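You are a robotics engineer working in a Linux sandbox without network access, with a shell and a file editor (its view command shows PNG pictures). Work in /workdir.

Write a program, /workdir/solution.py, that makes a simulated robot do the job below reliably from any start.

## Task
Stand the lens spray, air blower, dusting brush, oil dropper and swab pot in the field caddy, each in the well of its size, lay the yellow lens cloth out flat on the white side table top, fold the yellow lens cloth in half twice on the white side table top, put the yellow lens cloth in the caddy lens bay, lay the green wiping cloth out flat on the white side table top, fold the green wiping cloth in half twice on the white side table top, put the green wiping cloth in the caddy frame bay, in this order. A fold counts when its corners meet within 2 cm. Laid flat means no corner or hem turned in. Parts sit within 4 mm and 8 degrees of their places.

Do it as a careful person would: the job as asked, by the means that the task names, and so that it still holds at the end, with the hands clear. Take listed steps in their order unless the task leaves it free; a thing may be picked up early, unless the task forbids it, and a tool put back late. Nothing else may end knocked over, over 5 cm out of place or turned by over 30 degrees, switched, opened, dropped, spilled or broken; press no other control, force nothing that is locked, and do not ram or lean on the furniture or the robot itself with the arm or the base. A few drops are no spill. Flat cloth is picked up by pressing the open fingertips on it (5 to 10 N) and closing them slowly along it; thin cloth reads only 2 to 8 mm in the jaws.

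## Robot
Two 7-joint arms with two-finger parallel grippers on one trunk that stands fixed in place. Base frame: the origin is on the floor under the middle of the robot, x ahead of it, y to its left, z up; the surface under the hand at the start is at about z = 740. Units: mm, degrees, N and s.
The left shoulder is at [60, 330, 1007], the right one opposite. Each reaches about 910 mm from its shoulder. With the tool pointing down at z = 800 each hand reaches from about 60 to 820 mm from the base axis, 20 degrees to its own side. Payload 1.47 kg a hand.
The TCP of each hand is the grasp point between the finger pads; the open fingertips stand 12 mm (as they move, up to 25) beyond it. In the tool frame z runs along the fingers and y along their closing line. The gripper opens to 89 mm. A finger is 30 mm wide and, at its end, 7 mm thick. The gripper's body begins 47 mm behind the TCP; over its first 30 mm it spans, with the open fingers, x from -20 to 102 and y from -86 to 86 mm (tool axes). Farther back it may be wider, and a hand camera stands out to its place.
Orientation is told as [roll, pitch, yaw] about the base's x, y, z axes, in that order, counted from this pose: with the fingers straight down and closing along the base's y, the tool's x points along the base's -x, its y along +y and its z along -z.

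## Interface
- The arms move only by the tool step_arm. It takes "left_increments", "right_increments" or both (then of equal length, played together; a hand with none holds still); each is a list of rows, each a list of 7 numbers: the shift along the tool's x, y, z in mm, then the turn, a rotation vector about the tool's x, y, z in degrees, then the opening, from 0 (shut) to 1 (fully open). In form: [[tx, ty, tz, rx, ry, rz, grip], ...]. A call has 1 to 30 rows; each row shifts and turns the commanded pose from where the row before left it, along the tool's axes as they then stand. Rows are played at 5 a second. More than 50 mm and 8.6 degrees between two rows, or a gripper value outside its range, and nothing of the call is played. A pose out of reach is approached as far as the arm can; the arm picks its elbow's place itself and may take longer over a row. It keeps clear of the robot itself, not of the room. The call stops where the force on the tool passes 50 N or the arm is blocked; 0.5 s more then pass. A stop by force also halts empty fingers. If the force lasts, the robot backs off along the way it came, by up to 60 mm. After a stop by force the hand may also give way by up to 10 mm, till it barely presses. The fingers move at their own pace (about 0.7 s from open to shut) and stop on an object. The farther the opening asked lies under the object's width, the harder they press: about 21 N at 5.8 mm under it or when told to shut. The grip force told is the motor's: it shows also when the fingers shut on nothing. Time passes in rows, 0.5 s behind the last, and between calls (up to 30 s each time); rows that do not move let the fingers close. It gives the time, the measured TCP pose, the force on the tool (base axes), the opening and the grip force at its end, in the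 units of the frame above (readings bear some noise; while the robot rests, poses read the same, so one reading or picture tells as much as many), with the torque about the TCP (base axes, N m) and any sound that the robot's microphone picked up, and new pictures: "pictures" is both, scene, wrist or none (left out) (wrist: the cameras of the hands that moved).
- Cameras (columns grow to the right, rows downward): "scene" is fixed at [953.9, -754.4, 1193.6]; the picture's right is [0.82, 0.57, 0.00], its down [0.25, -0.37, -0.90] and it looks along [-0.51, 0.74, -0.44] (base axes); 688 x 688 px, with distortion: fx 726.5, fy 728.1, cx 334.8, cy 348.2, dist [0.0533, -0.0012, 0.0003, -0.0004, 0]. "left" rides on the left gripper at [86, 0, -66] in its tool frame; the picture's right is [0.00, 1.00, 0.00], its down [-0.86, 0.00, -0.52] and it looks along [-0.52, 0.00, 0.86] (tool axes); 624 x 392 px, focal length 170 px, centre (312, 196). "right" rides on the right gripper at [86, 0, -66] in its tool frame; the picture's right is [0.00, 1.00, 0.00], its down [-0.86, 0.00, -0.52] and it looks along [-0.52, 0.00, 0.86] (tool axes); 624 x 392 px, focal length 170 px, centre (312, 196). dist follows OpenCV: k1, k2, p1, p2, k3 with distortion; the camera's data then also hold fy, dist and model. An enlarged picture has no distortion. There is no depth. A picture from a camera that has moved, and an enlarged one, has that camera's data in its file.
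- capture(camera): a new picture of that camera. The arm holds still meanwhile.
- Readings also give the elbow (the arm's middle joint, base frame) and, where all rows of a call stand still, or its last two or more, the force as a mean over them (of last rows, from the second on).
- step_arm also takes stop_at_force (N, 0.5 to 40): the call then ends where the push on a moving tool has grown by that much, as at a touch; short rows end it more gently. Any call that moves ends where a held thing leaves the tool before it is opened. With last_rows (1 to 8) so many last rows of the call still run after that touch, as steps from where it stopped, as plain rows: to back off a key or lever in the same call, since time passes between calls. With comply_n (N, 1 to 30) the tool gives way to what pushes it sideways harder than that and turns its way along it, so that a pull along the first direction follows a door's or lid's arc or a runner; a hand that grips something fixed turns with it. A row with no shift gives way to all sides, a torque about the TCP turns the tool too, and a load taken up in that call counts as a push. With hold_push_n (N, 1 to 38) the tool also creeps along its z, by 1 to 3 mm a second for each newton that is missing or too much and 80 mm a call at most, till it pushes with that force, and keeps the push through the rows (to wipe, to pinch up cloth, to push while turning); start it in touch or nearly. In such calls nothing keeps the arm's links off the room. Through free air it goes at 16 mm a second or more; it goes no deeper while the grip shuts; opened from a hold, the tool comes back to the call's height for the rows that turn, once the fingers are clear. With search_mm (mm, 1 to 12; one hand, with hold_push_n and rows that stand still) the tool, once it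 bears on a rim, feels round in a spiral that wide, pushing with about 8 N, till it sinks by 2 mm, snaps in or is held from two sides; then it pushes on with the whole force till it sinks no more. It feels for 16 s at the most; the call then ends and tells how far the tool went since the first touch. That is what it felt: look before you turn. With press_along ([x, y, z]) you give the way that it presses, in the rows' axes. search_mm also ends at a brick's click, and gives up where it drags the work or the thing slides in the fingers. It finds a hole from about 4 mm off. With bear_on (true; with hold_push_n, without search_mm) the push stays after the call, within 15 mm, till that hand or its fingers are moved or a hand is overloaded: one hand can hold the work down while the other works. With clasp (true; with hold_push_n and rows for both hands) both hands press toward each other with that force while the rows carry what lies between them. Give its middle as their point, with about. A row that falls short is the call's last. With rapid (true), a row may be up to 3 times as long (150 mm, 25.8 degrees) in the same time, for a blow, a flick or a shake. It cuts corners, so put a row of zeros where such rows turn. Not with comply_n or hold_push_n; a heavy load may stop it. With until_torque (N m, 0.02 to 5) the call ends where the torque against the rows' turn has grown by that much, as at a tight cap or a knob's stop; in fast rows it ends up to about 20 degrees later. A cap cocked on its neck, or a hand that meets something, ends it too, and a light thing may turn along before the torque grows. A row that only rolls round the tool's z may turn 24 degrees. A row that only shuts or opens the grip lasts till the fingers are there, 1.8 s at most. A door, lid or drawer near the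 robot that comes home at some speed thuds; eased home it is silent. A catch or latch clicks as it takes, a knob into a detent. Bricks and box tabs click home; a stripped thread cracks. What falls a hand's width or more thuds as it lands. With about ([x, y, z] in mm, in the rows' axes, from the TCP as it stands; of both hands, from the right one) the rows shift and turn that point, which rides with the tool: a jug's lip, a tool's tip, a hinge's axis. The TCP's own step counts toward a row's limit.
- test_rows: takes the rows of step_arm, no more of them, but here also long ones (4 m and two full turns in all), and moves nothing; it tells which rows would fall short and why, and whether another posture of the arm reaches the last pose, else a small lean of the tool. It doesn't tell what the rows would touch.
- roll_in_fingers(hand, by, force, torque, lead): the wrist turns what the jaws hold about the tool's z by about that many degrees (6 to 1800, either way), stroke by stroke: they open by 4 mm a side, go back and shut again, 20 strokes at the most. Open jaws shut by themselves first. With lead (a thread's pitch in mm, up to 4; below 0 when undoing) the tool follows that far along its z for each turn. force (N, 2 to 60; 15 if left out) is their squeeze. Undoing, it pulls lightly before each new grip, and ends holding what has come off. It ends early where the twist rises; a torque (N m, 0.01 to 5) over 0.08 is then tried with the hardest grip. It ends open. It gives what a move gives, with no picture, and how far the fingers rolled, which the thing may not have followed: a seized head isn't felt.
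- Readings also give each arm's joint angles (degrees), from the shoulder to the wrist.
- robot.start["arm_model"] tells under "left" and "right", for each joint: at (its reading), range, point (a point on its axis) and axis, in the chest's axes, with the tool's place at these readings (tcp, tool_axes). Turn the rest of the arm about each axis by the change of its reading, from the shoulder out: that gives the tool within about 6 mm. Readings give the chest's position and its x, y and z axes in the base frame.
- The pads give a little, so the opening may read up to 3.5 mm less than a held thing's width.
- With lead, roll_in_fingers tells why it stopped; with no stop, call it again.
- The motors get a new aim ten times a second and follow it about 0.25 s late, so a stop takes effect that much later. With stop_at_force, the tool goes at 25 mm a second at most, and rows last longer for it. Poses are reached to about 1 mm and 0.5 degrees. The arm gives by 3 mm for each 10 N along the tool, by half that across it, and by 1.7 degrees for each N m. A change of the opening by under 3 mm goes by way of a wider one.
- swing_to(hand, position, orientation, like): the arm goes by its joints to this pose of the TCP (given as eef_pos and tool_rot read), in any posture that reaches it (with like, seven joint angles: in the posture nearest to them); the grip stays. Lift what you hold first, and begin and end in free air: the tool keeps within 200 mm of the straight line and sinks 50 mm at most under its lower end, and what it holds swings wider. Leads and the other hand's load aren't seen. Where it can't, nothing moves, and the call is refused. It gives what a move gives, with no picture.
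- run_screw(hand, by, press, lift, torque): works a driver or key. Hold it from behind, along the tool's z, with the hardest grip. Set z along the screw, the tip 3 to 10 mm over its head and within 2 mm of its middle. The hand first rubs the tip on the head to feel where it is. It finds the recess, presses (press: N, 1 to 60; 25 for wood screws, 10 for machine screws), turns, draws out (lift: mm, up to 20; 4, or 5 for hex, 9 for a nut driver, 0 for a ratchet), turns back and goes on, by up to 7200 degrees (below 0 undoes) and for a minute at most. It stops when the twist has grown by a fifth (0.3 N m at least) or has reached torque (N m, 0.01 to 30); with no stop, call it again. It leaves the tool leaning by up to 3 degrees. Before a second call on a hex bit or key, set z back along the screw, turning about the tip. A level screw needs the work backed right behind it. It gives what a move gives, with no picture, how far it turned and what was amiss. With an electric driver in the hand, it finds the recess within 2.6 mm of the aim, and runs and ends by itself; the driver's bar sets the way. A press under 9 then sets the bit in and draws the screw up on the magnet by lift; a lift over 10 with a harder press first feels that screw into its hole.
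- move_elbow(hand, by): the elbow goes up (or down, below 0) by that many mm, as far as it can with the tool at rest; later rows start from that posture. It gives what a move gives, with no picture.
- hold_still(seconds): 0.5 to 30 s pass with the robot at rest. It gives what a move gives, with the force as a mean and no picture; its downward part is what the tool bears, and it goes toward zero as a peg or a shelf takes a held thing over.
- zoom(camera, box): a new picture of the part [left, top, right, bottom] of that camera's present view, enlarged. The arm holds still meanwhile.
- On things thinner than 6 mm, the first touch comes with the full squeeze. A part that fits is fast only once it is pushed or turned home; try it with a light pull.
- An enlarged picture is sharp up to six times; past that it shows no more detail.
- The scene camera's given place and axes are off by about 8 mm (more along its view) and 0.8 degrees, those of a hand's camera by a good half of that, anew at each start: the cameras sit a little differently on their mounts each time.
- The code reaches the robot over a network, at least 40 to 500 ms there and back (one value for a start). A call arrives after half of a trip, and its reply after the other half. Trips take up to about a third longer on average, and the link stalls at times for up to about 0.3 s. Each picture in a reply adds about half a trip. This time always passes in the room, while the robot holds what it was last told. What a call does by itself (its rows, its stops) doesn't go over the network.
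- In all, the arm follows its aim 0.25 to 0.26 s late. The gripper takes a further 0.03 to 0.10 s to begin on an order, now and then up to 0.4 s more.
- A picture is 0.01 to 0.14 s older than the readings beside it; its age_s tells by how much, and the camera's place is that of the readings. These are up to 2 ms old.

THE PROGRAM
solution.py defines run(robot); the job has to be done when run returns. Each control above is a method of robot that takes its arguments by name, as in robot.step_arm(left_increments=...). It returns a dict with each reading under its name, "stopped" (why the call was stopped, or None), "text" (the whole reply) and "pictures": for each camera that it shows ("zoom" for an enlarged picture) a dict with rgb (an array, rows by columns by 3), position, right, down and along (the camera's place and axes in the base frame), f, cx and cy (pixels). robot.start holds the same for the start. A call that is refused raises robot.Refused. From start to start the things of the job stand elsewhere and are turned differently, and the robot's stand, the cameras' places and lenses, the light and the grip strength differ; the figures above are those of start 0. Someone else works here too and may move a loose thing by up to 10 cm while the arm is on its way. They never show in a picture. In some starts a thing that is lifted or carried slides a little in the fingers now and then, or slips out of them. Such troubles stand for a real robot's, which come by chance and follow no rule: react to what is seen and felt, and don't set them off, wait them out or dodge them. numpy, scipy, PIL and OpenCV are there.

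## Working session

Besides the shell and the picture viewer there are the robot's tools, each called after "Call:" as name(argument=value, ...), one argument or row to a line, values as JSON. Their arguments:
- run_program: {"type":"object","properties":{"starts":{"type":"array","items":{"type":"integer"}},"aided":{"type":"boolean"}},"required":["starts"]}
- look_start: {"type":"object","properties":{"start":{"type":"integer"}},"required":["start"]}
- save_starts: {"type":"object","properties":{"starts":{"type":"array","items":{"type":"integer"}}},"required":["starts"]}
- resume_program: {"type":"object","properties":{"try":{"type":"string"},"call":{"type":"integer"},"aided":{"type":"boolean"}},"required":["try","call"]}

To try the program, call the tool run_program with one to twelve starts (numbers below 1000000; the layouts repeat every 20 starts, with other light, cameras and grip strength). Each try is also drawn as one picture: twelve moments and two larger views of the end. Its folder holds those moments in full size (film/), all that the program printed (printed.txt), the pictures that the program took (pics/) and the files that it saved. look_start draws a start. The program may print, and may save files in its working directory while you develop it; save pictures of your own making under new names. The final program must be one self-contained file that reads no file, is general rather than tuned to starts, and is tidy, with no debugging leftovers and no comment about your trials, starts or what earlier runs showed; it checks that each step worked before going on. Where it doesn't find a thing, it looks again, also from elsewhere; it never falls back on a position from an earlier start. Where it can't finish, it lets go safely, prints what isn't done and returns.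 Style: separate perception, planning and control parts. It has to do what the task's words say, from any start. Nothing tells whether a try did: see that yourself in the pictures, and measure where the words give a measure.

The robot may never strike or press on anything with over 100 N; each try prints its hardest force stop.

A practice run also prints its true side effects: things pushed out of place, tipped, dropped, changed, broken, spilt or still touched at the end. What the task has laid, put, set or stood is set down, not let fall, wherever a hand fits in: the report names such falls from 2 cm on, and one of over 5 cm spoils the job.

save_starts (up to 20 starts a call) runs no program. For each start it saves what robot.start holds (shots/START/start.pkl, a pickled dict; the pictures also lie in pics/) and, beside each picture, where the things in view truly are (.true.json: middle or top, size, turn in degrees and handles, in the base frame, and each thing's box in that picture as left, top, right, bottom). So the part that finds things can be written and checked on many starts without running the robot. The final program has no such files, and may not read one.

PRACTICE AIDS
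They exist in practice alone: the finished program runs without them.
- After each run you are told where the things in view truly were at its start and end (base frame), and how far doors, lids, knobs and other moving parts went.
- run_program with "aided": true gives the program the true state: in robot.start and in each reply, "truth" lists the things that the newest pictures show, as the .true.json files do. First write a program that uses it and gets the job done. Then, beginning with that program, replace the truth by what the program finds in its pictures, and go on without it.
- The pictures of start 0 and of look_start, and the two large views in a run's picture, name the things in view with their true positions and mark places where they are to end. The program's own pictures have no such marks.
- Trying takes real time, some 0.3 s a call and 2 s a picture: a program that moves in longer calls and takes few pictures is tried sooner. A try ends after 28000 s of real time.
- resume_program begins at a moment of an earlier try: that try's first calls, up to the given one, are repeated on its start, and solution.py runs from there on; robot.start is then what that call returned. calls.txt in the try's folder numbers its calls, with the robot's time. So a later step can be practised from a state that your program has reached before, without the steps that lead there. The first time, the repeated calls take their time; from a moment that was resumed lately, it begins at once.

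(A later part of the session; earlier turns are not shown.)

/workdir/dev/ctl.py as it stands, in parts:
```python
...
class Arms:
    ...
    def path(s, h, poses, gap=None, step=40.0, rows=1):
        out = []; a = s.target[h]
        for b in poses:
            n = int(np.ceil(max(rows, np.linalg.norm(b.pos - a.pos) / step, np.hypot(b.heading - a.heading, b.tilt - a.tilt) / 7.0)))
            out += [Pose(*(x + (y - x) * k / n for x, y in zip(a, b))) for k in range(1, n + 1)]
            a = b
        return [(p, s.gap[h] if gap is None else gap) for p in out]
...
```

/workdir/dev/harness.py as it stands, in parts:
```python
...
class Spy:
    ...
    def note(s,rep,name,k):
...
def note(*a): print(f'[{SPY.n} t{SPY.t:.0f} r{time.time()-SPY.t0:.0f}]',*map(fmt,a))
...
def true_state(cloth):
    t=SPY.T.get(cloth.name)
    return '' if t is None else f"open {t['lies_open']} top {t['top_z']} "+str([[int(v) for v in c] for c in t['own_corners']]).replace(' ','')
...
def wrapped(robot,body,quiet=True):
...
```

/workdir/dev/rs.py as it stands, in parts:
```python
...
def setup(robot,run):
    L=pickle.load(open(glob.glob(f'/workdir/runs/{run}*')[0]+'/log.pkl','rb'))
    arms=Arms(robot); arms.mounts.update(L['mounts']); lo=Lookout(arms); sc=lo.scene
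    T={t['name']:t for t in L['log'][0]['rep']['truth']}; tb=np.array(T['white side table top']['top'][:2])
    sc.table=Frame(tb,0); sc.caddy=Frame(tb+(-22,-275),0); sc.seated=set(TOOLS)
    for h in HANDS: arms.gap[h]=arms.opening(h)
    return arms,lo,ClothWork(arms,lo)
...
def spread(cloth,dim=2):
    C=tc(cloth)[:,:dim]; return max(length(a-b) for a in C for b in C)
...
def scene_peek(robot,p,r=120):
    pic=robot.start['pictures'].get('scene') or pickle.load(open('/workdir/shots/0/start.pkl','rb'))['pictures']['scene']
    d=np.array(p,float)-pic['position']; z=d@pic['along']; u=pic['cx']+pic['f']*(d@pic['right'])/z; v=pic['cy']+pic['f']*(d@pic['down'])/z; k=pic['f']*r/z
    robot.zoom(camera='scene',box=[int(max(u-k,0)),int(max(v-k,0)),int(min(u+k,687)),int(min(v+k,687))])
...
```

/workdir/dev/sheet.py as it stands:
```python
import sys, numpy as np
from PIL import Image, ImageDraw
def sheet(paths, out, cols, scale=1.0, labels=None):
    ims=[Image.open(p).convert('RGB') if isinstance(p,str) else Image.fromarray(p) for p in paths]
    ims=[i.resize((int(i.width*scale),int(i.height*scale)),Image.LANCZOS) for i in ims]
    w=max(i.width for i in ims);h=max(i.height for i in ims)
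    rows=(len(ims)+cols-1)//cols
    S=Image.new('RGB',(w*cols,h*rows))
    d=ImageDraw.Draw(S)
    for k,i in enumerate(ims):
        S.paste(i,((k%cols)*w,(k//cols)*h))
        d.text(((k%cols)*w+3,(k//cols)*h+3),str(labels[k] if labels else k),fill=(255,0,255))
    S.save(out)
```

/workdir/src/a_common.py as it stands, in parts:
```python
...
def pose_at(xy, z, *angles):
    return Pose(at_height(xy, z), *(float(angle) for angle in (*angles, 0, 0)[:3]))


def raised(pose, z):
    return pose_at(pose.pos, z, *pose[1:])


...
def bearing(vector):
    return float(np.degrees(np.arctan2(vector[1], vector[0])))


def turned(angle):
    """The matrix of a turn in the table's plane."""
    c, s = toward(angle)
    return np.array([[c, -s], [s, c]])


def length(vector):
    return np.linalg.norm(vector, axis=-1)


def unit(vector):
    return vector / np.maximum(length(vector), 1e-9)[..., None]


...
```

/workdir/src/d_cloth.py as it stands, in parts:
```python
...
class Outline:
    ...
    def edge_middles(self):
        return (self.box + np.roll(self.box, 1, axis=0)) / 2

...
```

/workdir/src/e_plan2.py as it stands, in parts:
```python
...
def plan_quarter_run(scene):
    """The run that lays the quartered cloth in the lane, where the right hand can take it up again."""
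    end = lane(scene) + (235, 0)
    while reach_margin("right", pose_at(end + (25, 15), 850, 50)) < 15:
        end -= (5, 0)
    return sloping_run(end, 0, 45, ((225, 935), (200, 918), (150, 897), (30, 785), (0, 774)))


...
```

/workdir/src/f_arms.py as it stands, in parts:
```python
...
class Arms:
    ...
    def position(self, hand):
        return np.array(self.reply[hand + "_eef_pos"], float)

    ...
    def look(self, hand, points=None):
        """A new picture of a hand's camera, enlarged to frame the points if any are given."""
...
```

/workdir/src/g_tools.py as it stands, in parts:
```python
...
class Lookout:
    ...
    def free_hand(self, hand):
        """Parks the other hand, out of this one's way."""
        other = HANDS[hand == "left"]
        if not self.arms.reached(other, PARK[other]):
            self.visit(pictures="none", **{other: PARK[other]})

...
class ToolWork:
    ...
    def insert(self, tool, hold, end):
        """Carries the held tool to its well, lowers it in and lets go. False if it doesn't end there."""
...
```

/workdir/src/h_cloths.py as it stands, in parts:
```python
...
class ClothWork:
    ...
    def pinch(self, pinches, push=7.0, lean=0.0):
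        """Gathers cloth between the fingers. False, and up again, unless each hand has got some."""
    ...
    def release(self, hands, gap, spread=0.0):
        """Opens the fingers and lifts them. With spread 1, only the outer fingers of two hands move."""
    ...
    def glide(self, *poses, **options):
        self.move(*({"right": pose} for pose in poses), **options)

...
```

Call:
resume_program(
  try="022_start100",
  call=119,
  aided=true,
)

```text
start 100: the program ran to its end; ended at 278 s after 25 calls; force stops 0; side effects: none; picture: runs/026_start100/film.png
truly, at the start (base frame, mm): dusting brush middle [456.0, 71.0, 785.0], turned 96.0 degrees; lens spray middle [407.0, -5.0, 790.0], turned -105.0 degrees; oil dropper middle [397.0, 150.0, 772.0], turned -116.0 degrees; air blower middle [592.0, 2.0, 799.0], turned -49.0 degrees; swab pot middle [536.0, 107.0, 780.0], turned -38.0 degrees; yellow lens cloth middle [467.0, 313.0, 755.0], its own corners [[390.0, 346.0, 741.0], [441.0, 320.0, 741.0], [547.0, 216.0, 741.0], [405.0, 313.0, 760.0]], 27% lying open; white side table top top [610.0, 98.0, 740.0], turned -90.0 degrees; caddy lens bay top [444.0, -177.0, 744.0], turned -90.0 degrees; green wiping cloth middle [615.0, 322.0, 757.0], its own corners [[648.0, 371.0, 741.0], [671.0, 303.0, 742.0], [655.0, 305.0, 780.0], [521.0, 347.0, 741.0]], 26% lying open; caddy frame bay top [609.0, -177.0, 744.0], turned -90.0 degrees; field caddy middle [588.0, -177.0, 757.0], turned -90.0 degrees; green key cap middle [383.0, -365.0, 775.0], turned -90.0 degrees; stub aerial middle [545.0, -349.0, 795.0], turned -90.0 degrees; round cell middle [433.0, -415.0, 781.0], turned -90.0 degrees; red key cap middle [383.0, -415.0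, 775.0], turned -90.0 degrees; stub aerial middle [545.0, -393.0, 795.0], turned -90.0 degrees
truly, at the end (base frame, mm): dusting brush middle [717.0, -117.0, 789.0], turned 55.0 degrees; lens spray middle [717.0, -178.0, 793.0], turned -136.0 degrees; oil dropper middle [716.0, -237.0, 776.0], turned -163.0 degrees; air blower middle [781.0, -135.0, 803.0], turned -66.0 degrees; swab pot middle [780.0, -220.0, 784.0], turned -86.0 degrees; yellow lens cloth middle [487.0, 73.0, 743.0], its own corners [[429.0, 200.0, 741.0], [438.0, -51.0, 741.0], [432.0, -54.0, 749.0], [428.0, 187.0, 741.0]], 50% lying open; white side table top top [610.0, 98.0, 740.0], turned -90.0 degrees; caddy lens bay top [444.0, -177.0, 744.0], turned -90.0 degrees; green wiping cloth middle [615.0, 322.0, 757.0], its own corners [[648.0, 371.0, 741.0], [671.0, 303.0, 742.0], [655.0, 305.0, 780.0], [521.0, 347.0, 741.0]], 26% lying open; caddy frame bay top [609.0, -177.0, 744.0], turned -90.0 degrees; green key cap middle [383.0, -365.0, 775.0], turned -90.0 degrees; red key cap middle [383.0, -415.0, 775.0], turned -90.0 degrees; round cell middle [433.0, -415.0, 781.0], turned -90.0 degrees; round cell middle [485.0, -415.0, 781.0], turned -90.0 degrees; menu knob middle [383.0, -467.0, 778.0], turned -90.0 degrees; stub aerial middle [545.0, -349.0, 795.0], turned -90.0 degrees
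truly, parts that move: bench scale tare button slides from 0 (shut) to 2 (open) mm: -0 at the start, -0 to -0 on the way, -0 at the end
r50] open 0.47 top 754.0 [[435,179,740],[441,-56,741],[438,-61,749],[430,174,740]]
[20 t270 r55] lifted 1.60 open 0.45 top 811.0 [[439,166,799],[442,-58,741],[440,-62,750],[432,155,798]]
[21 t271 r59]   release ((1.60 [446.0,187.6,768.0]))
[25 t278 r68] SEEN yellow 31271 [128.4,260.1] [5.4,2.1,2.7,3.2] open 0.5 top 753.0 [[429,200,741],[438,-51,741],[432,-54,749],[428,187,741]]
[25 t278 r68] END
```

```bash
cd /workdir; grep -v '^\s*$' runs/026_start100/printed.txt | cut -c1-200; cat dev/show.py; ls runs/026_start100/pics; python3 dev/show.py 026 3 0.8 '1:5'
```

```text
[2 t242 r2] SEEN yellow 31100 [126.4,255.2] [9.3,3.2,1.9,1.6] open 0.49 top 753.0 [[434,194,741],[448,-48,741],[439,-55,742],[431,194,741]]
[7 t255 r19]   pinched ((2.70 [457.6,-27.0,766.4]))
[8 t255 r20] open 0.48 top 759.0 [[434,194,741],[448,-45,741],[447,-27,751],[431,194,741]]
[10 t256 r26] lifted 2.70 open 0.46 top 819.0 [[434,193,741],[447,-48,741],[445,-13,811],[431,193,741]]
[11 t258 r29]   release ((2.70 [455.4,-43.0,767.9]))
[17 t268 r48]   pinched ((7.50 [446.8,171.7,766.7]))
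[18 t268 r50] open 0.47 top 754.0 [[435,179,740],[441,-56,741],[438,-61,749],[430,174,740]]
[20 t270 r55] lifted 1.60 open 0.45 top 811.0 [[439,166,799],[442,-58,741],[440,-62,750],[432,155,798]]
[21 t271 r59]   release ((1.60 [446.0,187.6,768.0]))
[25 t278 r68] SEEN yellow 31271 [128.4,260.1] [5.4,2.1,2.7,3.2] open 0.5 top 753.0 [[429,200,741],[438,-51,741],[432,-54,749],[428,187,741]]
[25 t278 r68] END
import sys,glob; sys.path.insert(0,'/workdir/dev')
from sheet import sheet
import os
run=sys.argv[1]; cols=int(sys.argv[2]) if len(sys.argv)>2 else 4; sc=float(sys.argv[3]) if len(sys.argv)>3 else .6
run=glob.glob(f'/workdir/runs/{run}*')[0]
f=sorted(glob.glob(f'{run}/pics/*.png'))
if len(sys.argv)>4: f=eval('f['+sys.argv[4]+']')
sheet(f,'/workdir/viz/s0.png',cols,sc,labels=[os.path.basename(x)[:-4] for x in f]); print(len(f))
148_zoom.json
148_zoom.png
150_zoom.json
150_zoom.png
157_zoom.json
157_zoom.png
159_zoom.json
159_zoom.png
168_zoom.json
168_zoom.png
170_zoom.json
170_zoom.png
175_zoom.json
175_zoom.png
4
```

View /workdir/viz/s0.png

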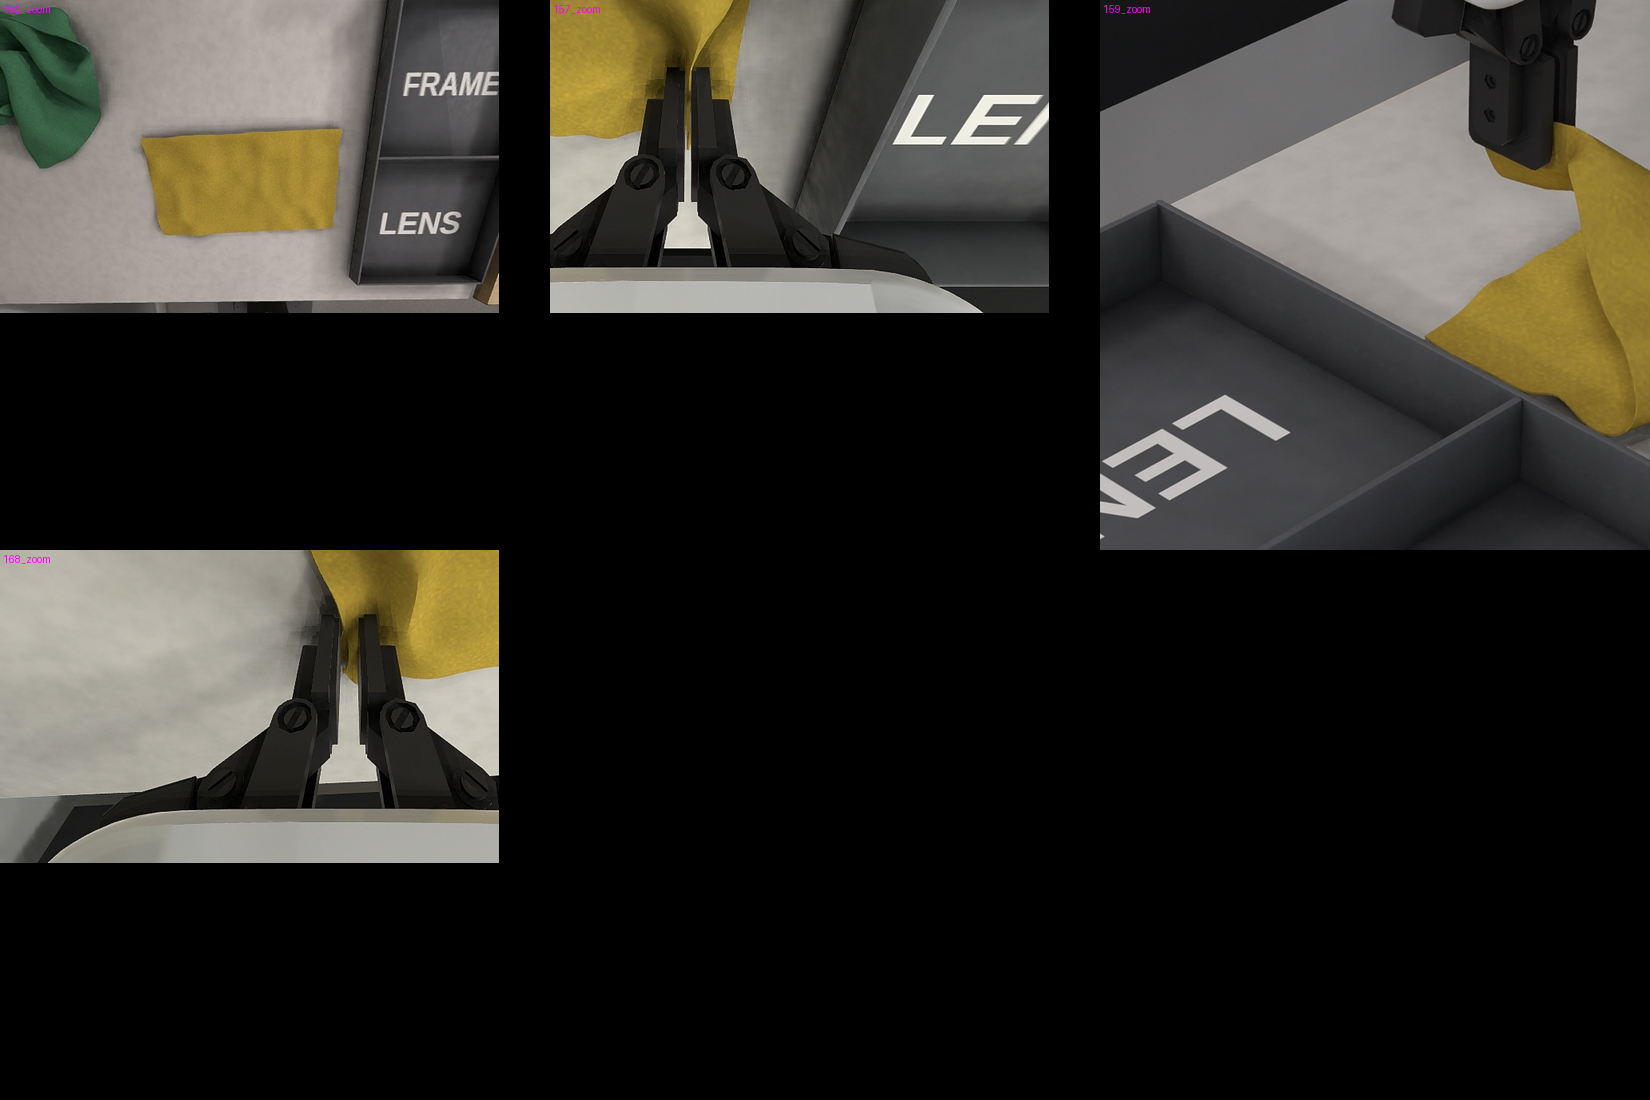

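```bash
cd /workdir; grep -n -A22 "^def drape2" dev/cl2.py | cut -c1-230; grep -v '^\s*$' runs/014_start5/printed.txt | cut -c1-170 | tail -n +13 | head -5; grep -v '^\s*$' runs/015_start5/printed.txt | cut -c1-170 | tail -n +13 | head -12; for r in runs/022_*; do grep -B7 "STEP quarter" $r/printed.txt | grep SEEN | cut -c1-190; done
```

```text
133:def drape2(b,c,s,gap=40,inset=16,tilt=45,push=8,way=-1,h='right',drag=50):
134-    C=s.box[np.argsort(s.box[:,0])]; e=C[2:].mean(0); u=unit(e-C[:2].mean(0)); H=bearing(u); P=e-u*inset
135-    if h=='right': b.go('left',pose_at([400,330],1000,0,10))
136-    pinch2(b,{h:pose_at(P,0,H)},gap=gap,push=push)
137-    f=toward(H+90)*way; Q=P-u*40
138-    b.go(h,pose_at(P-u*10,850,H,tilt*.3),pose_at(Q-f*60,950,H,tilt),pose_at(Q-f*(80+drag),950,H,tilt),eased=True,step=30,rest=2); st(b,c,'hang'); show(b,'',[h]); zoom_at(b,[*Q-f*(80+drag),850],130)
139-    b.go(h,pose_at(Q-f*(60+drag),900,H,tilt),pose_at(Q+f*40,790,H,tilt),pose_at(Q+f*80,774,H,tilt),eased=True,step=30); zoom_at(b,[*Q+f*20,770],130)
140-    release2(b,[h],20); zoom_at(b,[*Q+f*20,770],130)
141-
142:def drape2(b,c,s,gap=40,inset=16,tilt=45,push=8,h='right',end=(520,76),H2=90,way=0):
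143-    C=s.box[np.argsort(s.box[:,0])]; e=C[2:].mean(0); u=unit(e-C[:2].mean(0)); H=bearing(u); P=e-u*inset
144-    if h=='right': b.go('left',pose_at([400,330],1000,0,10))
145-    pinch2(b,{h:pose_at(P,0,H)},gap=gap,push=push)
146-    f=toward(way); E=np.array(end,float)
147-    b.go(h,pose_at(P-u*10,850,H,tilt*.3),pose_at(P-u*40,940,H+(H2-H)*.3,tilt*.8),pose_at(E-f*225,935,H2,tilt),eased=True,step=40,rest=1); st(b,c,'hang'); show(b,'',[h])
148-    b.go(h,pose_at(E-f*200,918,H2,tilt),pose_at(E-f*150,897,H2,tilt),pose_at(E-f*30,785,H2,tilt),pose_at(E,774,H2,tilt),eased=True,step=35)
149-    release2(b,[h],20); zoom_at(b,[*E-f*60,770],130)
150-def apex(b,c,s):
151-    m=oc(b,c)[:,:2].mean(0); i=np.argmax(length(s.box-m)); a=s.hull[np.argmin(length(s.hull-s.box[i]))]; return a,unit(s.box[(i+2)%4]-s.box[i])
152-
153-def carry(b,c,s,B,gap=46,inner=30,push=3,tilt=0,h='right',H2=-137,endf=62,pat=False):
154-    a,u=apex(b,c,s); H=H2+wrap(bearing(-u)+47); P=a+u*(inner-gap/2); print(a,u,H,P)
155-    b.follow({h:[raised(b.pose[h],900),pose_at(P,850,H,tilt),pose_at(P,774,H,tilt)],'left':[pose_at([400,330],1000,0,10)]*3},gap=gap)
156-    b.set_gaps([h],gap,3,hold_push_n=push); show(b,'on',[h]); zoom_at(b,[*P,770],90)
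157-    p=b.pose[h]; b.play({h:[(p._replace(pos=p.pos+at_height(u,0)*(gap-max(g,4))/2),g) for g in [*np.linspace(gap,8,6)[1:],0,0,0,0]]}); show(b,'closed',[h]); zoom_at(b,[*P,770],90)
158-    f=toward(-47); E=B+f*endf; P=b.pose[h].pos[:2]
159-    b.go(h,pose_at(P+u*40,850,H,tilt),pose_at(P+u*100,945,H,tilt),pose_at(E-f*225,945,H2,tilt),eased=True,rest=1); st(b,c,'hang a'); zoom_at(b,[*E-f*190,850],150); show(b,'',[h])
160-    b.go(h,pose_at(E-f*200,925,H2,tilt),pose_at(E-f*150,903,H2,tilt),pose_at(E-f*20,790,H2,tilt),pose_at(E,778,H2,tilt),eased=True,step=30); zoom_at(b,[*B,770],130)
161-    release2(b,[h],16); zoom_at(b,[*B,770],130); st(b,c,'bay'); print(spread(b,c))
162-    if pat:
163-        b.go(h,pose_at(E-f*5,830,H2),gap=0); b.go(h,pose_at(E+f*8,770,H2),stop_at_force=5); show(b,'pat',[h]); b.robot.hold_still(seconds=1); b.go(h,raised(b.pose[h],860)); zoom_at(b,[*B,770],130); st(b,c,'pat')
164-    b.go(h,pose_at(B-73*toward(H2),960,H2,10)); b.look(h,at_height([B-100,B+100],744))
fold2 t 274.3 real 307 open 0.27 top 766.0 [[436, 110, 741], [436, 107, 744], [436, 136, 760], [444, 136, 758]]
   area 16194 box [127. 135.] hull [[371, 32], [434, 132], [533, 78], [543, 62], [475, -32]]
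[3, 26, 27, 29, 30, 8]
fold2 t 281.6 real 305 open 0.27 top 767.0 [[374, 75, 742], [382, 74, 741], [374, 66, 754], [372, 76, 752]]
   area 16044 box [132. 130.] hull [[374, 64], [433, 163], [448, 172], [538, 100], [478, 0]]
[8, 9, 2, 11, 10, 10]
[538. 100.] [-0.98 -0.2 ] 11.492033172849531 [515.  99.]
closed | r [518.0, 99.2, 767.2] F [-0.2, -1.2, 7.6] gap 1.8 gf 17.1
hang b t 293.3 real 359 open 0.15 top 899.0 [[478, 100, 741], [489, 93, 741], [449, 103, 777], [473, 118, 742]]
back t 302.9 real 403 open 0.21 top 793.0 [[457, 98, 740], [451, 87, 741], [409, 145, 743], [420, 104, 746]]
   area 12694 box [121. 147.] hull [[411, 140], [446, 171], [477, 155], [535, 96], [537, 56], [472, 31], [421, 45]]
[12, 67, 37, 71, 35, 42]
[537.  56.] [-0.99  0.15] 81.49022601386662 [513.  64.]
closed | r [513.3, 65.2, 768.1] F [-0.5, -0.9, 8.3] gap 2.0 gf 18.4
hang a t 317.0 real 464 open 0.16 top 927.0 [[304, -120, 784], [260, -135, 840], [288, -62, 747], [362, -51, 744]]
[119 t240 r348] SEEN yellow 31135 [126.9,255.2] [8.9,3.6,3.9,1.2] open 0.49 top 753.0 [[434,194,741],[448,-48,741],[439,-55,742],[431,194,741]]
[132 t274 r405] SEEN yellow 17057 [135.1,136.5] [15.6,3.3,12.0,12.0] open 0.28 top 761.0 [[434,74,743],[438,79,741],[440,64,741],[443,52,744]]
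[122 t286 r391] SEEN yellow 31578 [126.0,255.0] [4.8,4.6,2.4,1.3] open 0.5 top 751.0 [[482,201,741],[484,-45,742],[484,-52,741],[486,200,741]]
[134 t322 r473] SEEN yellow 17101 [134.1,141.0] [13.8,10.0,17.5,11.7] open 0.28 top 770.0 [[442,53,743],[449,71,741],[443,73,741],[438,74,741]]
[223 t461 r785] SEEN green 31409 [128.9,254.1] [9.9,1.5,3.8,4.9] open 0.49 top 766.0 [[386,304,743],[393,76,744],[392,49,742],[389,304,741]]
[235 t495 r869] SEEN green 17627 [137.3,144.5] [18.6,9.7,18.7,13.9] open 0.28 top 770.0 [[341,152,743],[350,174,741],[339,181,743],[336,178,744]]
```

```bash
cd /workdir; cat > dev/exp.py <<'E'
from rs import *
import glob
def variant(base,V):
    n=max(int(d.split('/')[-1][:3]) for d in glob.glob('/workdir/runs/[0-9]*'))
    return V[min(n-base,len(V)-1)]
def look_t(arms,c,label,hand='right'):
    arms.look(hand); note(label,'sp %.0f/%.0f'%(spread(c),spread(c,3)),true_state(c))
def iron(w,o,hand='right',push=8):
    arms=w.arms; b=o.box[np.argsort(o.box[:,0])][2:]; b=b[np.argsort(b[:,1])]; u=unit(b[1]-b[0]); inw=turned(90)@u
    for s in np.linspace(22,length(b[1]-b[0])-22,6):
        p=pose_at(b[0]+s*u+8*inw,PINCH_Z+20,bearing(u))
        arms.go(hand,raised(p,max(arms.pose[hand].pos[2],800)) if s>23 else raised(p,900),p,gap=0.)
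        arms.go(hand,raised(p,762),stop_at_force=push); arms.go(hand,raised(p,800))
def quarter(w,c,o,gap=40.,inset=16,tilt=45,skew=0,push=8,log=True,slow=1.):
    arms=w.arms; m=o.edge_middles(); f=m[m[:,0].argmax()]; inw=unit(o.box.mean(0)-f)
    if not w.pinch({'right':Pinch(pose_at(f+inset*inw,PINCH_Z+(gap>50)*3,bearing(-inw)),gap,np.zeros(2))},push=push): return
    if log: look_t(arms,c,'pinched')
    pose=arms.pose['right']; run=[p._replace(tilt=tilt,heading=90+skew,pos=p.pos+(0,0,0)) for p in plan_quarter_run(w.scene)]
    w.glide(pose_at(pose.pos[:2]+10*inw,850,pose.heading,.3*tilt),pose_at(pose.pos[:2]+40*inw,940,.7*pose.heading+.3*(90+skew),.8*tilt),run[0],rest=1,step=44*slow)
    if log: look_t(arms,c,'hang'); scene_peek(arms.robot,arms.position('right')-(0,0,90),130)
    w.glide(*run[1:],step=35*slow)
    if log: look_t(arms,c,'down')
    w.release(['right'],20.); w.place=run[-1].pos[:2]-(64,0); o=w.look(c); note('RESULT %.0f/%.0f'%(spread(c),spread(c,3))); return o
E
cat > solution.py <<'E'
import sys; sys.path.insert(0,'/workdir/dev')
from exp import *
def body(robot):
    V=variant(27,[{},dict(iron=1),dict(tilt=62),dict(gap=70.)]); note(str(V))
    arms,lo,w=setup(robot,'022_start100'); c=CLOTHS[0]; w.place=np.array([500,72.]); o=w.look(c)
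    if V.pop('iron',0): lo.free_hand('right'); iron(w,o); o=w.look(c)
    quarter(w,c,o,**V)
def run(robot): wrapped(robot,body)
E
```

```text
(no output)
```

Call:
resume_program(
  try="022_start100",
  call=119,
  aided=true,
)

```text
start 100: the program ran to its end; ended at 275 s after 18 calls; force stops 0; side effects: none; picture: runs/027_start100/film.png
truly, at the start (base frame, mm): dusting brush middle [456.0, 71.0, 785.0], turned 96.0 degrees; lens spray middle [407.0, -5.0, 790.0], turned -105.0 degrees; oil dropper middle [397.0, 150.0, 772.0], turned -116.0 degrees; air blower middle [592.0, 2.0, 799.0], turned -49.0 degrees; swab pot middle [536.0, 107.0, 780.0], turned -38.0 degrees; yellow lens cloth middle [467.0, 313.0, 755.0], its own corners [[390.0, 346.0, 741.0], [441.0, 320.0, 741.0], [547.0, 216.0, 741.0], [405.0, 313.0, 760.0]], 27% lying open; white side table top top [610.0, 98.0, 740.0], turned -90.0 degrees; caddy lens bay top [444.0, -177.0, 744.0], turned -90.0 degrees; green wiping cloth middle [615.0, 322.0, 757.0], its own corners [[648.0, 371.0, 741.0], [671.0, 303.0, 742.0], [655.0, 305.0, 780.0], [521.0, 347.0, 741.0]], 26% lying open; caddy frame bay top [609.0, -177.0, 744.0], turned -90.0 degrees; field caddy middle [588.0, -177.0, 757.0], turned -90.0 degrees; green key cap middle [383.0, -365.0, 775.0], turned -90.0 degrees; stub aerial middle [545.0, -349.0, 795.0], turned -90.0 degrees; round cell middle [433.0, -415.0, 781.0], turned -90.0 degrees; red key cap middle [383.0, -415.0, 775.0], turned -90.0 degrees; stub aerial middle [545.0, -393.0, 795.0], turned -90.0 degrees
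truly, at the end (base frame, mm): dusting brush middle [717.0, -117.0, 789.0], turned 55.0 degrees; lens spray middle [717.0, -178.0, 793.0], turned -136.0 degrees; oil dropper middle [716.0, -237.0, 776.0], turned -163.0 degrees; air blower middle [781.0, -135.0, 803.0], turned -66.0 degrees; swab pot middle [780.0, -220.0, 784.0], turned -86.0 degrees; yellow lens cloth middle [523.0, 80.0, 745.0], its own corners [[436.0, 62.0, 741.0], [443.0, 67.0, 741.0], [454.0, 48.0, 741.0], [449.0, 38.0, 743.0]], 28% lying open; white side table top top [610.0, 98.0, 740.0], turned -90.0 degrees; caddy lens bay top [444.0, -177.0, 744.0], turned -90.0 degrees; green wiping cloth middle [615.0, 322.0, 757.0], its own corners [[648.0, 371.0, 741.0], [671.0, 303.0, 742.0], [655.0, 305.0, 780.0], [521.0, 347.0, 741.0]], 26% lying open; caddy frame bay top [609.0, -177.0, 744.0], turned -90.0 degrees; green key cap middle [383.0, -365.0, 775.0], turned -90.0 degrees; red key cap middle [383.0, -415.0, 775.0], turned -90.0 degrees; round cell middle [433.0, -415.0, 781.0], turned -90.0 degrees; round cell middle [485.0, -415.0, 781.0], turned -90.0 degrees; menu knob middle [383.0, -467.0, 778.0], turned -90.0 degrees; stub aerial middle [545.0, -349.0, 795.0], turned -90.0 degrees
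63 r66] down sp 31/31 open 0.27 top 768.0 [[440,61,742],[447,67,741],[459,48,741],[455,37,743]]
[13 t263 r66]   release ((2.50 [583.0,76.5,771.5]))
[16 t271 r79]   untwist [-142.2,53.7,155.7,153.6,-27.1,64.9,29.2]
[18 t275 r83] SEEN yellow 17476 [137.9,144.9] [18.5,6.3,5.6,10.9] open 0.28 top 767.0 [[436,62,741],[443,67,741],[454,48,741],[449,38,743]]
[18 t275 r83] RESULT 30/30
[18 t275 r83] END
```

```bash
cd /workdir; grep -v '^\s*$' runs/027_start100/printed.txt | cut -c1-200
```

```text
[0 t240 r0] {}
[2 t242 r2] SEEN yellow 31096 [127.1,255.2] [4.4,3.3,1.8,1.8] open 0.49 top 753.0 [[434,194,741],[448,-48,741],[439,-55,742],[431,194,741]]
[7 t254 r22]   pinched ((2.50 [546.6,77.8,766.3]))
  [8] > taken
[8 t254 r23] pinched sp 244/244 open 0.45 top 755.0 [[450,194,741],[464,-44,741],[457,-50,742],[448,194,741]]
  [10] > taken
[10 t260 r48] hang sp 44/44 open 0.13 top 924.0 [[352,97,751],[366,96,755],[387,72,758],[344,81,757]]
  [13] > taken
[13 t263 r66] down sp 31/31 open 0.27 top 768.0 [[440,61,742],[447,67,741],[459,48,741],[455,37,743]]
[13 t263 r66]   release ((2.50 [583.0,76.5,771.5]))
[16 t271 r79]   untwist [-142.2,53.7,155.7,153.6,-27.1,64.9,29.2]
[18 t275 r83] SEEN yellow 17476 [137.9,144.9] [18.5,6.3,5.6,10.9] open 0.28 top 767.0 [[436,62,741],[443,67,741],[454,48,741],[449,38,743]]
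[18 t275 r83] RESULT 30/30
[18 t275 r83] END
```

```bash
cd /workdir; ls runs | tail -3; ls runs/027_start100/pics | grep png; python3 dev/show.py 027 3 0.7 '2:7'
```

```text
025_start100
026_start100
027_start100
149_zoom.png
151_zoom.png
158_right.png
160_right.png
161_zoom.png
163_right.png
169_zoom.png
5
```

View /workdir/viz/s0.png

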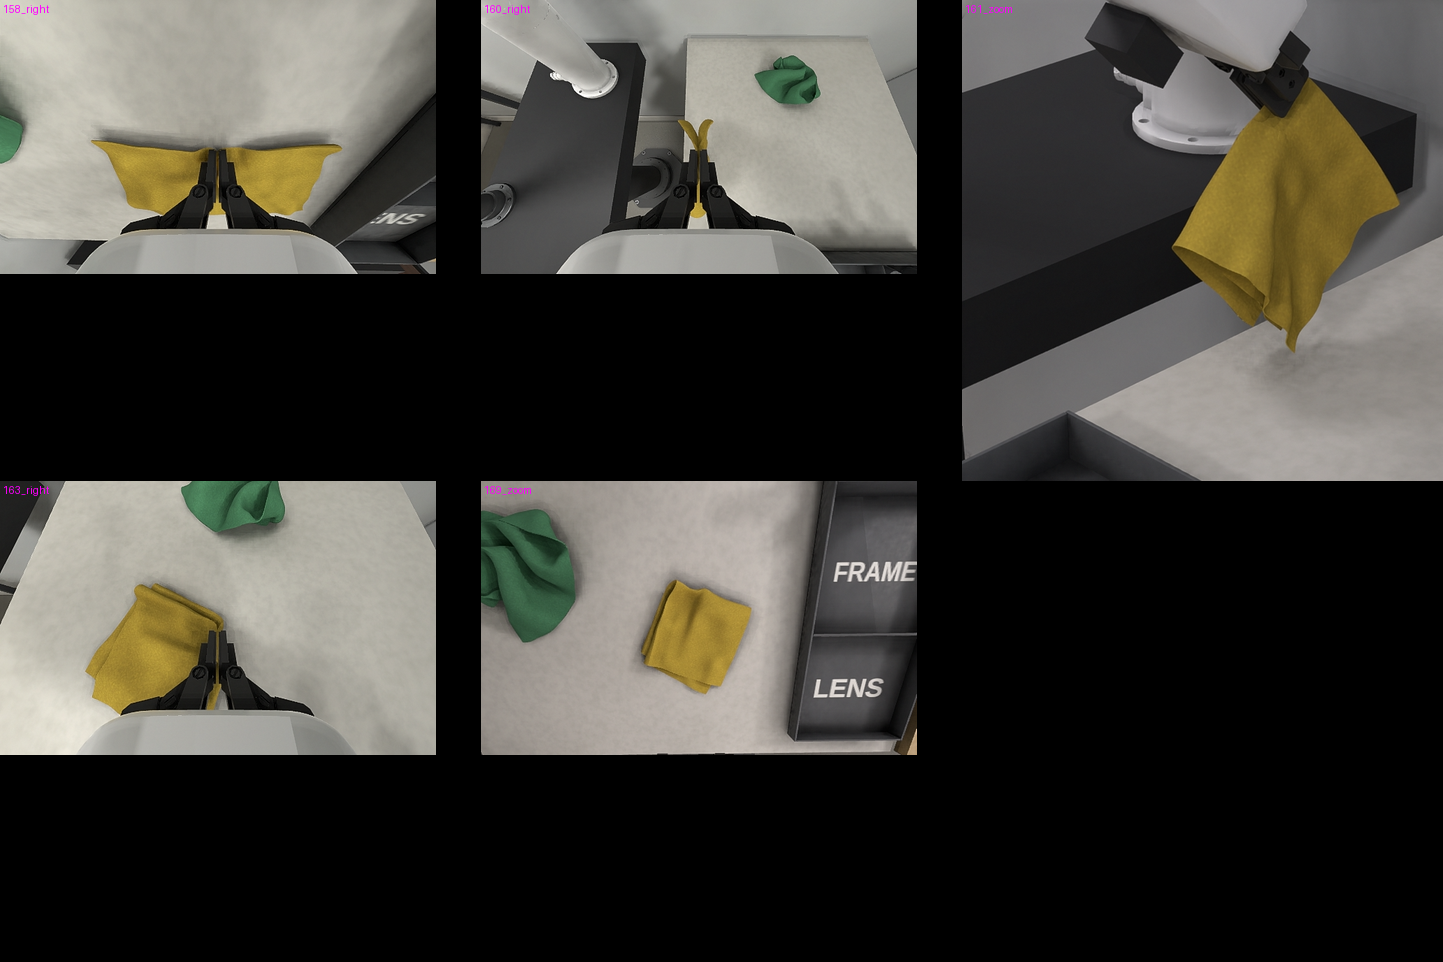

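```bash
cd /workdir; sed -i 's/variant(27,\[{},dict(iron=1),dict(tilt=62),dict(gap=70.)\])/variant(28,[dict(tilt=62),dict(inset=3),dict(iron=1),dict(gap=70.)])/' solution.py; sed -i "s/; scene_peek(arms.robot,arms.position('right')-(0,0,90),130)//; /look_t(arms,c,'down')/d; /look_t(arms,c,'pinched')/d" dev/exp.py; grep -n variant solution.py
```

```text
4:    V=variant(28,[dict(tilt=62),dict(inset=3),dict(iron=1),dict(gap=70.)]); note(str(V))
```

Call:
resume_program(
  try="022_start100",
  call=119,
  aided=true,
)

```text
start 100: the program ran to its end; ended at 276 s after 15 calls; force stops 0; side effects: none; picture: runs/028_start100/film.png
truly, at the start (base frame, mm): dusting brush middle [456.0, 71.0, 785.0], turned 96.0 degrees; lens spray middle [407.0, -5.0, 790.0], turned -105.0 degrees; oil dropper middle [397.0, 150.0, 772.0], turned -116.0 degrees; air blower middle [592.0, 2.0, 799.0], turned -49.0 degrees; swab pot middle [536.0, 107.0, 780.0], turned -38.0 degrees; yellow lens cloth middle [467.0, 313.0, 755.0], its own corners [[390.0, 346.0, 741.0], [441.0, 320.0, 741.0], [547.0, 216.0, 741.0], [405.0, 313.0, 760.0]], 27% lying open; white side table top top [610.0, 98.0, 740.0], turned -90.0 degrees; caddy lens bay top [444.0, -177.0, 744.0], turned -90.0 degrees; green wiping cloth middle [615.0, 322.0, 757.0], its own corners [[648.0, 371.0, 741.0], [671.0, 303.0, 742.0], [655.0, 305.0, 780.0], [521.0, 347.0, 741.0]], 26% lying open; caddy frame bay top [609.0, -177.0, 744.0], turned -90.0 degrees; field caddy middle [588.0, -177.0, 757.0], turned -90.0 degrees; green key cap middle [383.0, -365.0, 775.0], turned -90.0 degrees; stub aerial middle [545.0, -349.0, 795.0], turned -90.0 degrees; round cell middle [433.0, -415.0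, 781.0], turned -90.0 degrees; red key cap middle [383.0, -415.0, 775.0], turned -90.0 degrees; stub aerial middle [545.0, -393.0, 795.0], turned -90.0 degrees
truly, at the end (base frame, mm): dusting brush middle [717.0, -117.0, 789.0], turned 55.0 degrees; lens spray middle [717.0, -178.0, 793.0], turned -136.0 degrees; oil dropper middle [716.0, -237.0, 776.0], turned -163.0 degrees; air blower middle [781.0, -135.0, 803.0], turned -66.0 degrees; swab pot middle [780.0, -220.0, 784.0], turned -86.0 degrees; yellow lens cloth middle [515.0, 101.0, 747.0], its own corners [[431.0, 110.0, 742.0], [436.0, 114.0, 741.0], [437.0, 91.0, 741.0], [438.0, 91.0, 744.0]], 27% lying open; white side table top top [610.0, 98.0, 740.0], turned -90.0 degrees; caddy lens bay top [444.0, -177.0, 744.0], turned -90.0 degrees; green wiping cloth middle [615.0, 322.0, 757.0], its own corners [[648.0, 371.0, 741.0], [671.0, 303.0, 742.0], [655.0, 305.0, 780.0], [521.0, 347.0, 741.0]], 26% lying open; caddy frame bay top [609.0, -177.0, 744.0], turned -90.0 degrees; green key cap middle [383.0, -365.0, 775.0], turned -90.0 degrees; red key cap middle [383.0, -415.0, 775.0], turned -90.0 degrees; round cell middle [433.0, -415.0, 781.0], turned -90.0 degrees; round cell middle [485.0, -415.0, 781.0], turned -90.0 degrees; menu knob middle [383.0, -467.0, 778.0], turned -90.0 degrees; stub aerial middle [545.0, -349.0, 795.0], turned -90.0 degrees
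 hang sp 29/29 open 0.12 top 929.0 [[362,126,759],[369,122,763],[379,102,761],[353,114,762]]
[10 t265 r56]   release ((2.50 [583.5,75.1,770.0]))
[13 t272 r65]   untwist [-63.7,-31.9,46.5,129.7,-148.6,-61.9,148.6]
[15 t276 r69] SEEN yellow 16590 [129.1,141.6] [11.0,6.0,9.1,9.2] open 0.27 top 776.0 [[431,110,742],[436,114,741],[437,91,741],[438,91,744]]
[15 t276 r69] RESULT 23/23
[15 t276 r69] END
```

Call:
resume_program(
  try="022_start100",
  call=119,
  aided=true,
)

```text
start 100: the program ran to its end; ended at 276 s after 15 calls; force stops 0; side effects: none; picture: runs/029_start100/film.png
truly, at the start (base frame, mm): dusting brush middle [456.0, 71.0, 785.0], turned 96.0 degrees; lens spray middle [407.0, -5.0, 790.0], turned -105.0 degrees; oil dropper middle [397.0, 150.0, 772.0], turned -116.0 degrees; air blower middle [592.0, 2.0, 799.0], turned -49.0 degrees; swab pot middle [536.0, 107.0, 780.0], turned -38.0 degrees; yellow lens cloth middle [467.0, 313.0, 755.0], its own corners [[390.0, 346.0, 741.0], [441.0, 320.0, 741.0], [547.0, 216.0, 741.0], [405.0, 313.0, 760.0]], 27% lying open; white side table top top [610.0, 98.0, 740.0], turned -90.0 degrees; caddy lens bay top [444.0, -177.0, 744.0], turned -90.0 degrees; green wiping cloth middle [615.0, 322.0, 757.0], its own corners [[648.0, 371.0, 741.0], [671.0, 303.0, 742.0], [655.0, 305.0, 780.0], [521.0, 347.0, 741.0]], 26% lying open; caddy frame bay top [609.0, -177.0, 744.0], turned -90.0 degrees; field caddy middle [588.0, -177.0, 757.0], turned -90.0 degrees; green key cap middle [383.0, -365.0, 775.0], turned -90.0 degrees; stub aerial middle [545.0, -349.0, 795.0], turned -90.0 degrees; round cell middle [433.0, -415.0, 781.0], turned -90.0 degrees; red key cap middle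 [383.0, -415.0, 775.0], turned -90.0 degrees; stub aerial middle [545.0, -393.0, 795.0], turned -90.0 degrees
truly, at the end (base frame, mm): dusting brush middle [717.0, -117.0, 789.0], turned 55.0 degrees; lens spray middle [717.0, -178.0, 793.0], turned -136.0 degrees; oil dropper middle [716.0, -237.0, 776.0], turned -163.0 degrees; air blower middle [781.0, -135.0, 803.0], turned -66.0 degrees; swab pot middle [780.0, -220.0, 784.0], turned -86.0 degrees; yellow lens cloth middle [505.0, 81.0, 746.0], its own corners [[419.0, 114.0, 741.0], [419.0, 81.0, 741.0], [430.0, 51.0, 741.0], [431.0, 48.0, 742.0]], 30% lying open; white side table top top [610.0, 98.0, 740.0], turned -90.0 degrees; caddy lens bay top [444.0, -177.0, 744.0], turned -90.0 degrees; green wiping cloth middle [615.0, 322.0, 757.0], its own corners [[648.0, 371.0, 741.0], [671.0, 303.0, 742.0], [655.0, 305.0, 780.0], [521.0, 347.0, 741.0]], 26% lying open; caddy frame bay top [609.0, -177.0, 744.0], turned -90.0 degrees; green key cap middle [383.0, -365.0, 775.0], turned -90.0 degrees; red key cap middle [383.0, -415.0, 775.0], turned -90.0 degrees; round cell middle [433.0, -415.0, 781.0], turned -90.0 degrees; round cell middle [485.0, -415.0, 781.0], turned -90.0 degrees; menu knob middle [383.0, -467.0, 778.0], turned -90.0 degrees; stub aerial middle [545.0, -349.0, 795.0], turned -90.0 degrees
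r43] hang sp 67/67 open 0.15 top 912.0 [[345,117,748],[364,90,743],[385,63,748],[333,77,753]]
[10 t264 r54]   release ((1.20 [584.4,76.2,771.4]))
[13 t271 r67]   untwist [-141.9,53.7,155.8,153.7,-27.5,65.1,29.5]
[15 t276 r71] SEEN yellow 18436 [134.8,165.3] [24.3,10.4,18.3,17.5] open 0.3 top 766.0 [[419,114,741],[419,81,741],[430,51,741],[431,48,742]]
[15 t276 r71] RESULT 67/67
[15 t276 r71] END
```

Call:
resume_program(
  try="022_start100",
  call=119,
  aided=true,
)

```text
start 100: the program ran to its end; ended at 308 s after 36 calls; force stops 0; side effects: none; picture: runs/030_start100/film.png
truly, at the start (base frame, mm): dusting brush middle [456.0, 71.0, 785.0], turned 96.0 degrees; lens spray middle [407.0, -5.0, 790.0], turned -105.0 degrees; oil dropper middle [397.0, 150.0, 772.0], turned -116.0 degrees; air blower middle [592.0, 2.0, 799.0], turned -49.0 degrees; swab pot middle [536.0, 107.0, 780.0], turned -38.0 degrees; yellow lens cloth middle [467.0, 313.0, 755.0], its own corners [[390.0, 346.0, 741.0], [441.0, 320.0, 741.0], [547.0, 216.0, 741.0], [405.0, 313.0, 760.0]], 27% lying open; white side table top top [610.0, 98.0, 740.0], turned -90.0 degrees; caddy lens bay top [444.0, -177.0, 744.0], turned -90.0 degrees; green wiping cloth middle [615.0, 322.0, 757.0], its own corners [[648.0, 371.0, 741.0], [671.0, 303.0, 742.0], [655.0, 305.0, 780.0], [521.0, 347.0, 741.0]], 26% lying open; caddy frame bay top [609.0, -177.0, 744.0], turned -90.0 degrees; field caddy middle [588.0, -177.0, 757.0], turned -90.0 degrees; green key cap middle [383.0, -365.0, 775.0], turned -90.0 degrees; stub aerial middle [545.0, -349.0, 795.0], turned -90.0 degrees; round cell middle [433.0, -415.0, 781.0], turned -90.0 degrees; red key cap middle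 [383.0, -415.0, 775.0], turned -90.0 degrees; stub aerial middle [545.0, -393.0, 795.0], turned -90.0 degrees
truly, at the end (base frame, mm): dusting brush middle [717.0, -117.0, 789.0], turned 55.0 degrees; lens spray middle [717.0, -178.0, 793.0], turned -136.0 degrees; oil dropper middle [716.0, -237.0, 776.0], turned -163.0 degrees; air blower middle [781.0, -135.0, 803.0], turned -66.0 degrees; swab pot middle [780.0, -220.0, 784.0], turned -86.0 degrees; yellow lens cloth middle [513.0, 84.0, 744.0], its own corners [[466.0, 41.0, 748.0], [407.0, 92.0, 741.0], [422.0, 95.0, 741.0], [473.0, 32.0, 746.0]], 33% lying open; white side table top top [610.0, 98.0, 740.0], turned -90.0 degrees; caddy lens bay top [444.0, -177.0, 744.0], turned -90.0 degrees; green wiping cloth middle [615.0, 322.0, 757.0], its own corners [[648.0, 371.0, 741.0], [671.0, 303.0, 742.0], [655.0, 305.0, 780.0], [521.0, 347.0, 741.0]], 26% lying open; caddy frame bay top [609.0, -177.0, 744.0], turned -90.0 degrees; green key cap middle [383.0, -365.0, 775.0], turned -90.0 degrees; red key cap middle [383.0, -415.0, 775.0], turned -90.0 degrees; round cell middle [433.0, -415.0, 781.0], turned -90.0 degrees; round cell middle [485.0, -415.0, 781.0], turned -90.0 degrees; menu knob middle [383.0, -467.0, 778.0], turned -90.0 degrees; stub aerial middle [545.0, -349.0, 795.0], turned -90.0 degrees
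15] hang sp 70/82 open 0.12 top 928.0 [[348,75,778],[384,123,741],[402,105,741],[344,66,784]]
[31 t300 r132]   release ((2.80 [583.7,75.0,771.5]))
[34 t307 r143]   untwist [-20.0,-52.6,21.5,154.3,20.4,62.4,-11.4]
[36 t308 r145] SEEN yellow 20373 [131.4,169.1] [2.6,7.0,4.4,3.6] open 0.33 top 759.0 [[466,41,748],[407,92,741],[422,95,741],[473,32,746]]
[36 t308 r145] RESULT 89/89
[36 t308 r145] END
```

Call:
resume_program(
  try="022_start100",
  call=119,
  aided=true,
)

```text
start 100: the program ran to its end; ended at 280 s after 15 calls; force stops 0; side effects: none; picture: runs/031_start100/film.png
truly, at the start (base frame, mm): dusting brush middle [456.0, 71.0, 785.0], turned 96.0 degrees; lens spray middle [407.0, -5.0, 790.0], turned -105.0 degrees; oil dropper middle [397.0, 150.0, 772.0], turned -116.0 degrees; air blower middle [592.0, 2.0, 799.0], turned -49.0 degrees; swab pot middle [536.0, 107.0, 780.0], turned -38.0 degrees; yellow lens cloth middle [467.0, 313.0, 755.0], its own corners [[390.0, 346.0, 741.0], [441.0, 320.0, 741.0], [547.0, 216.0, 741.0], [405.0, 313.0, 760.0]], 27% lying open; white side table top top [610.0, 98.0, 740.0], turned -90.0 degrees; caddy lens bay top [444.0, -177.0, 744.0], turned -90.0 degrees; green wiping cloth middle [615.0, 322.0, 757.0], its own corners [[648.0, 371.0, 741.0], [671.0, 303.0, 742.0], [655.0, 305.0, 780.0], [521.0, 347.0, 741.0]], 26% lying open; caddy frame bay top [609.0, -177.0, 744.0], turned -90.0 degrees; field caddy middle [588.0, -177.0, 757.0], turned -90.0 degrees; green key cap middle [383.0, -365.0, 775.0], turned -90.0 degrees; stub aerial middle [545.0, -349.0, 795.0], turned -90.0 degrees; round cell middle [433.0, -415.0, 781.0], turned -90.0 degrees; red key cap middle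 [383.0, -415.0, 775.0], turned -90.0 degrees; stub aerial middle [545.0, -393.0, 795.0], turned -90.0 degrees
truly, at the end (base frame, mm): dusting brush middle [717.0, -117.0, 789.0], turned 55.0 degrees; lens spray middle [717.0, -178.0, 793.0], turned -136.0 degrees; oil dropper middle [716.0, -237.0, 776.0], turned -163.0 degrees; air blower middle [781.0, -135.0, 803.0], turned -66.0 degrees; swab pot middle [780.0, -220.0, 784.0], turned -86.0 degrees; yellow lens cloth middle [528.0, 81.0, 745.0], its own corners [[444.0, 81.0, 741.0], [447.0, 75.0, 741.0], [450.0, 65.0, 741.0], [444.0, 65.0, 742.0]], 27% lying open; white side table top top [610.0, 98.0, 740.0], turned -90.0 degrees; caddy lens bay top [444.0, -177.0, 744.0], turned -90.0 degrees; green wiping cloth middle [615.0, 322.0, 757.0], its own corners [[648.0, 371.0, 741.0], [671.0, 303.0, 742.0], [655.0, 305.0, 780.0], [521.0, 347.0, 741.0]], 26% lying open; caddy frame bay top [609.0, -177.0, 744.0], turned -90.0 degrees; green key cap middle [383.0, -365.0, 775.0], turned -90.0 degrees; red key cap middle [383.0, -415.0, 775.0], turned -90.0 degrees; round cell middle [433.0, -415.0, 781.0], turned -90.0 degrees; round cell middle [485.0, -415.0, 781.0], turned -90.0 degrees; menu knob middle [383.0, -467.0, 778.0], turned -90.0 degrees; stub aerial middle [545.0, -349.0, 795.0], turned -90.0 degrees
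 r61] hang sp 44/44 open 0.11 top 932.0 [[339,95,764],[363,83,763],[376,72,760],[338,81,765]]
[10 t267 r82]   release ((2.90 [583.3,77.3,771.9]))
[13 t276 r104]   untwist [-141.4,54.0,155.5,153.6,-27.8,65.6,30.2]
[15 t280 r110] SEEN yellow 16346 [130.6,133.7] [9.2,5.3,1.4,6.5] open 0.27 top 763.0 [[444,81,741],[447,75,741],[450,65,741],[444,65,742]]
[15 t280 r110] RESULT 17/17
[15 t280 r110] END
```

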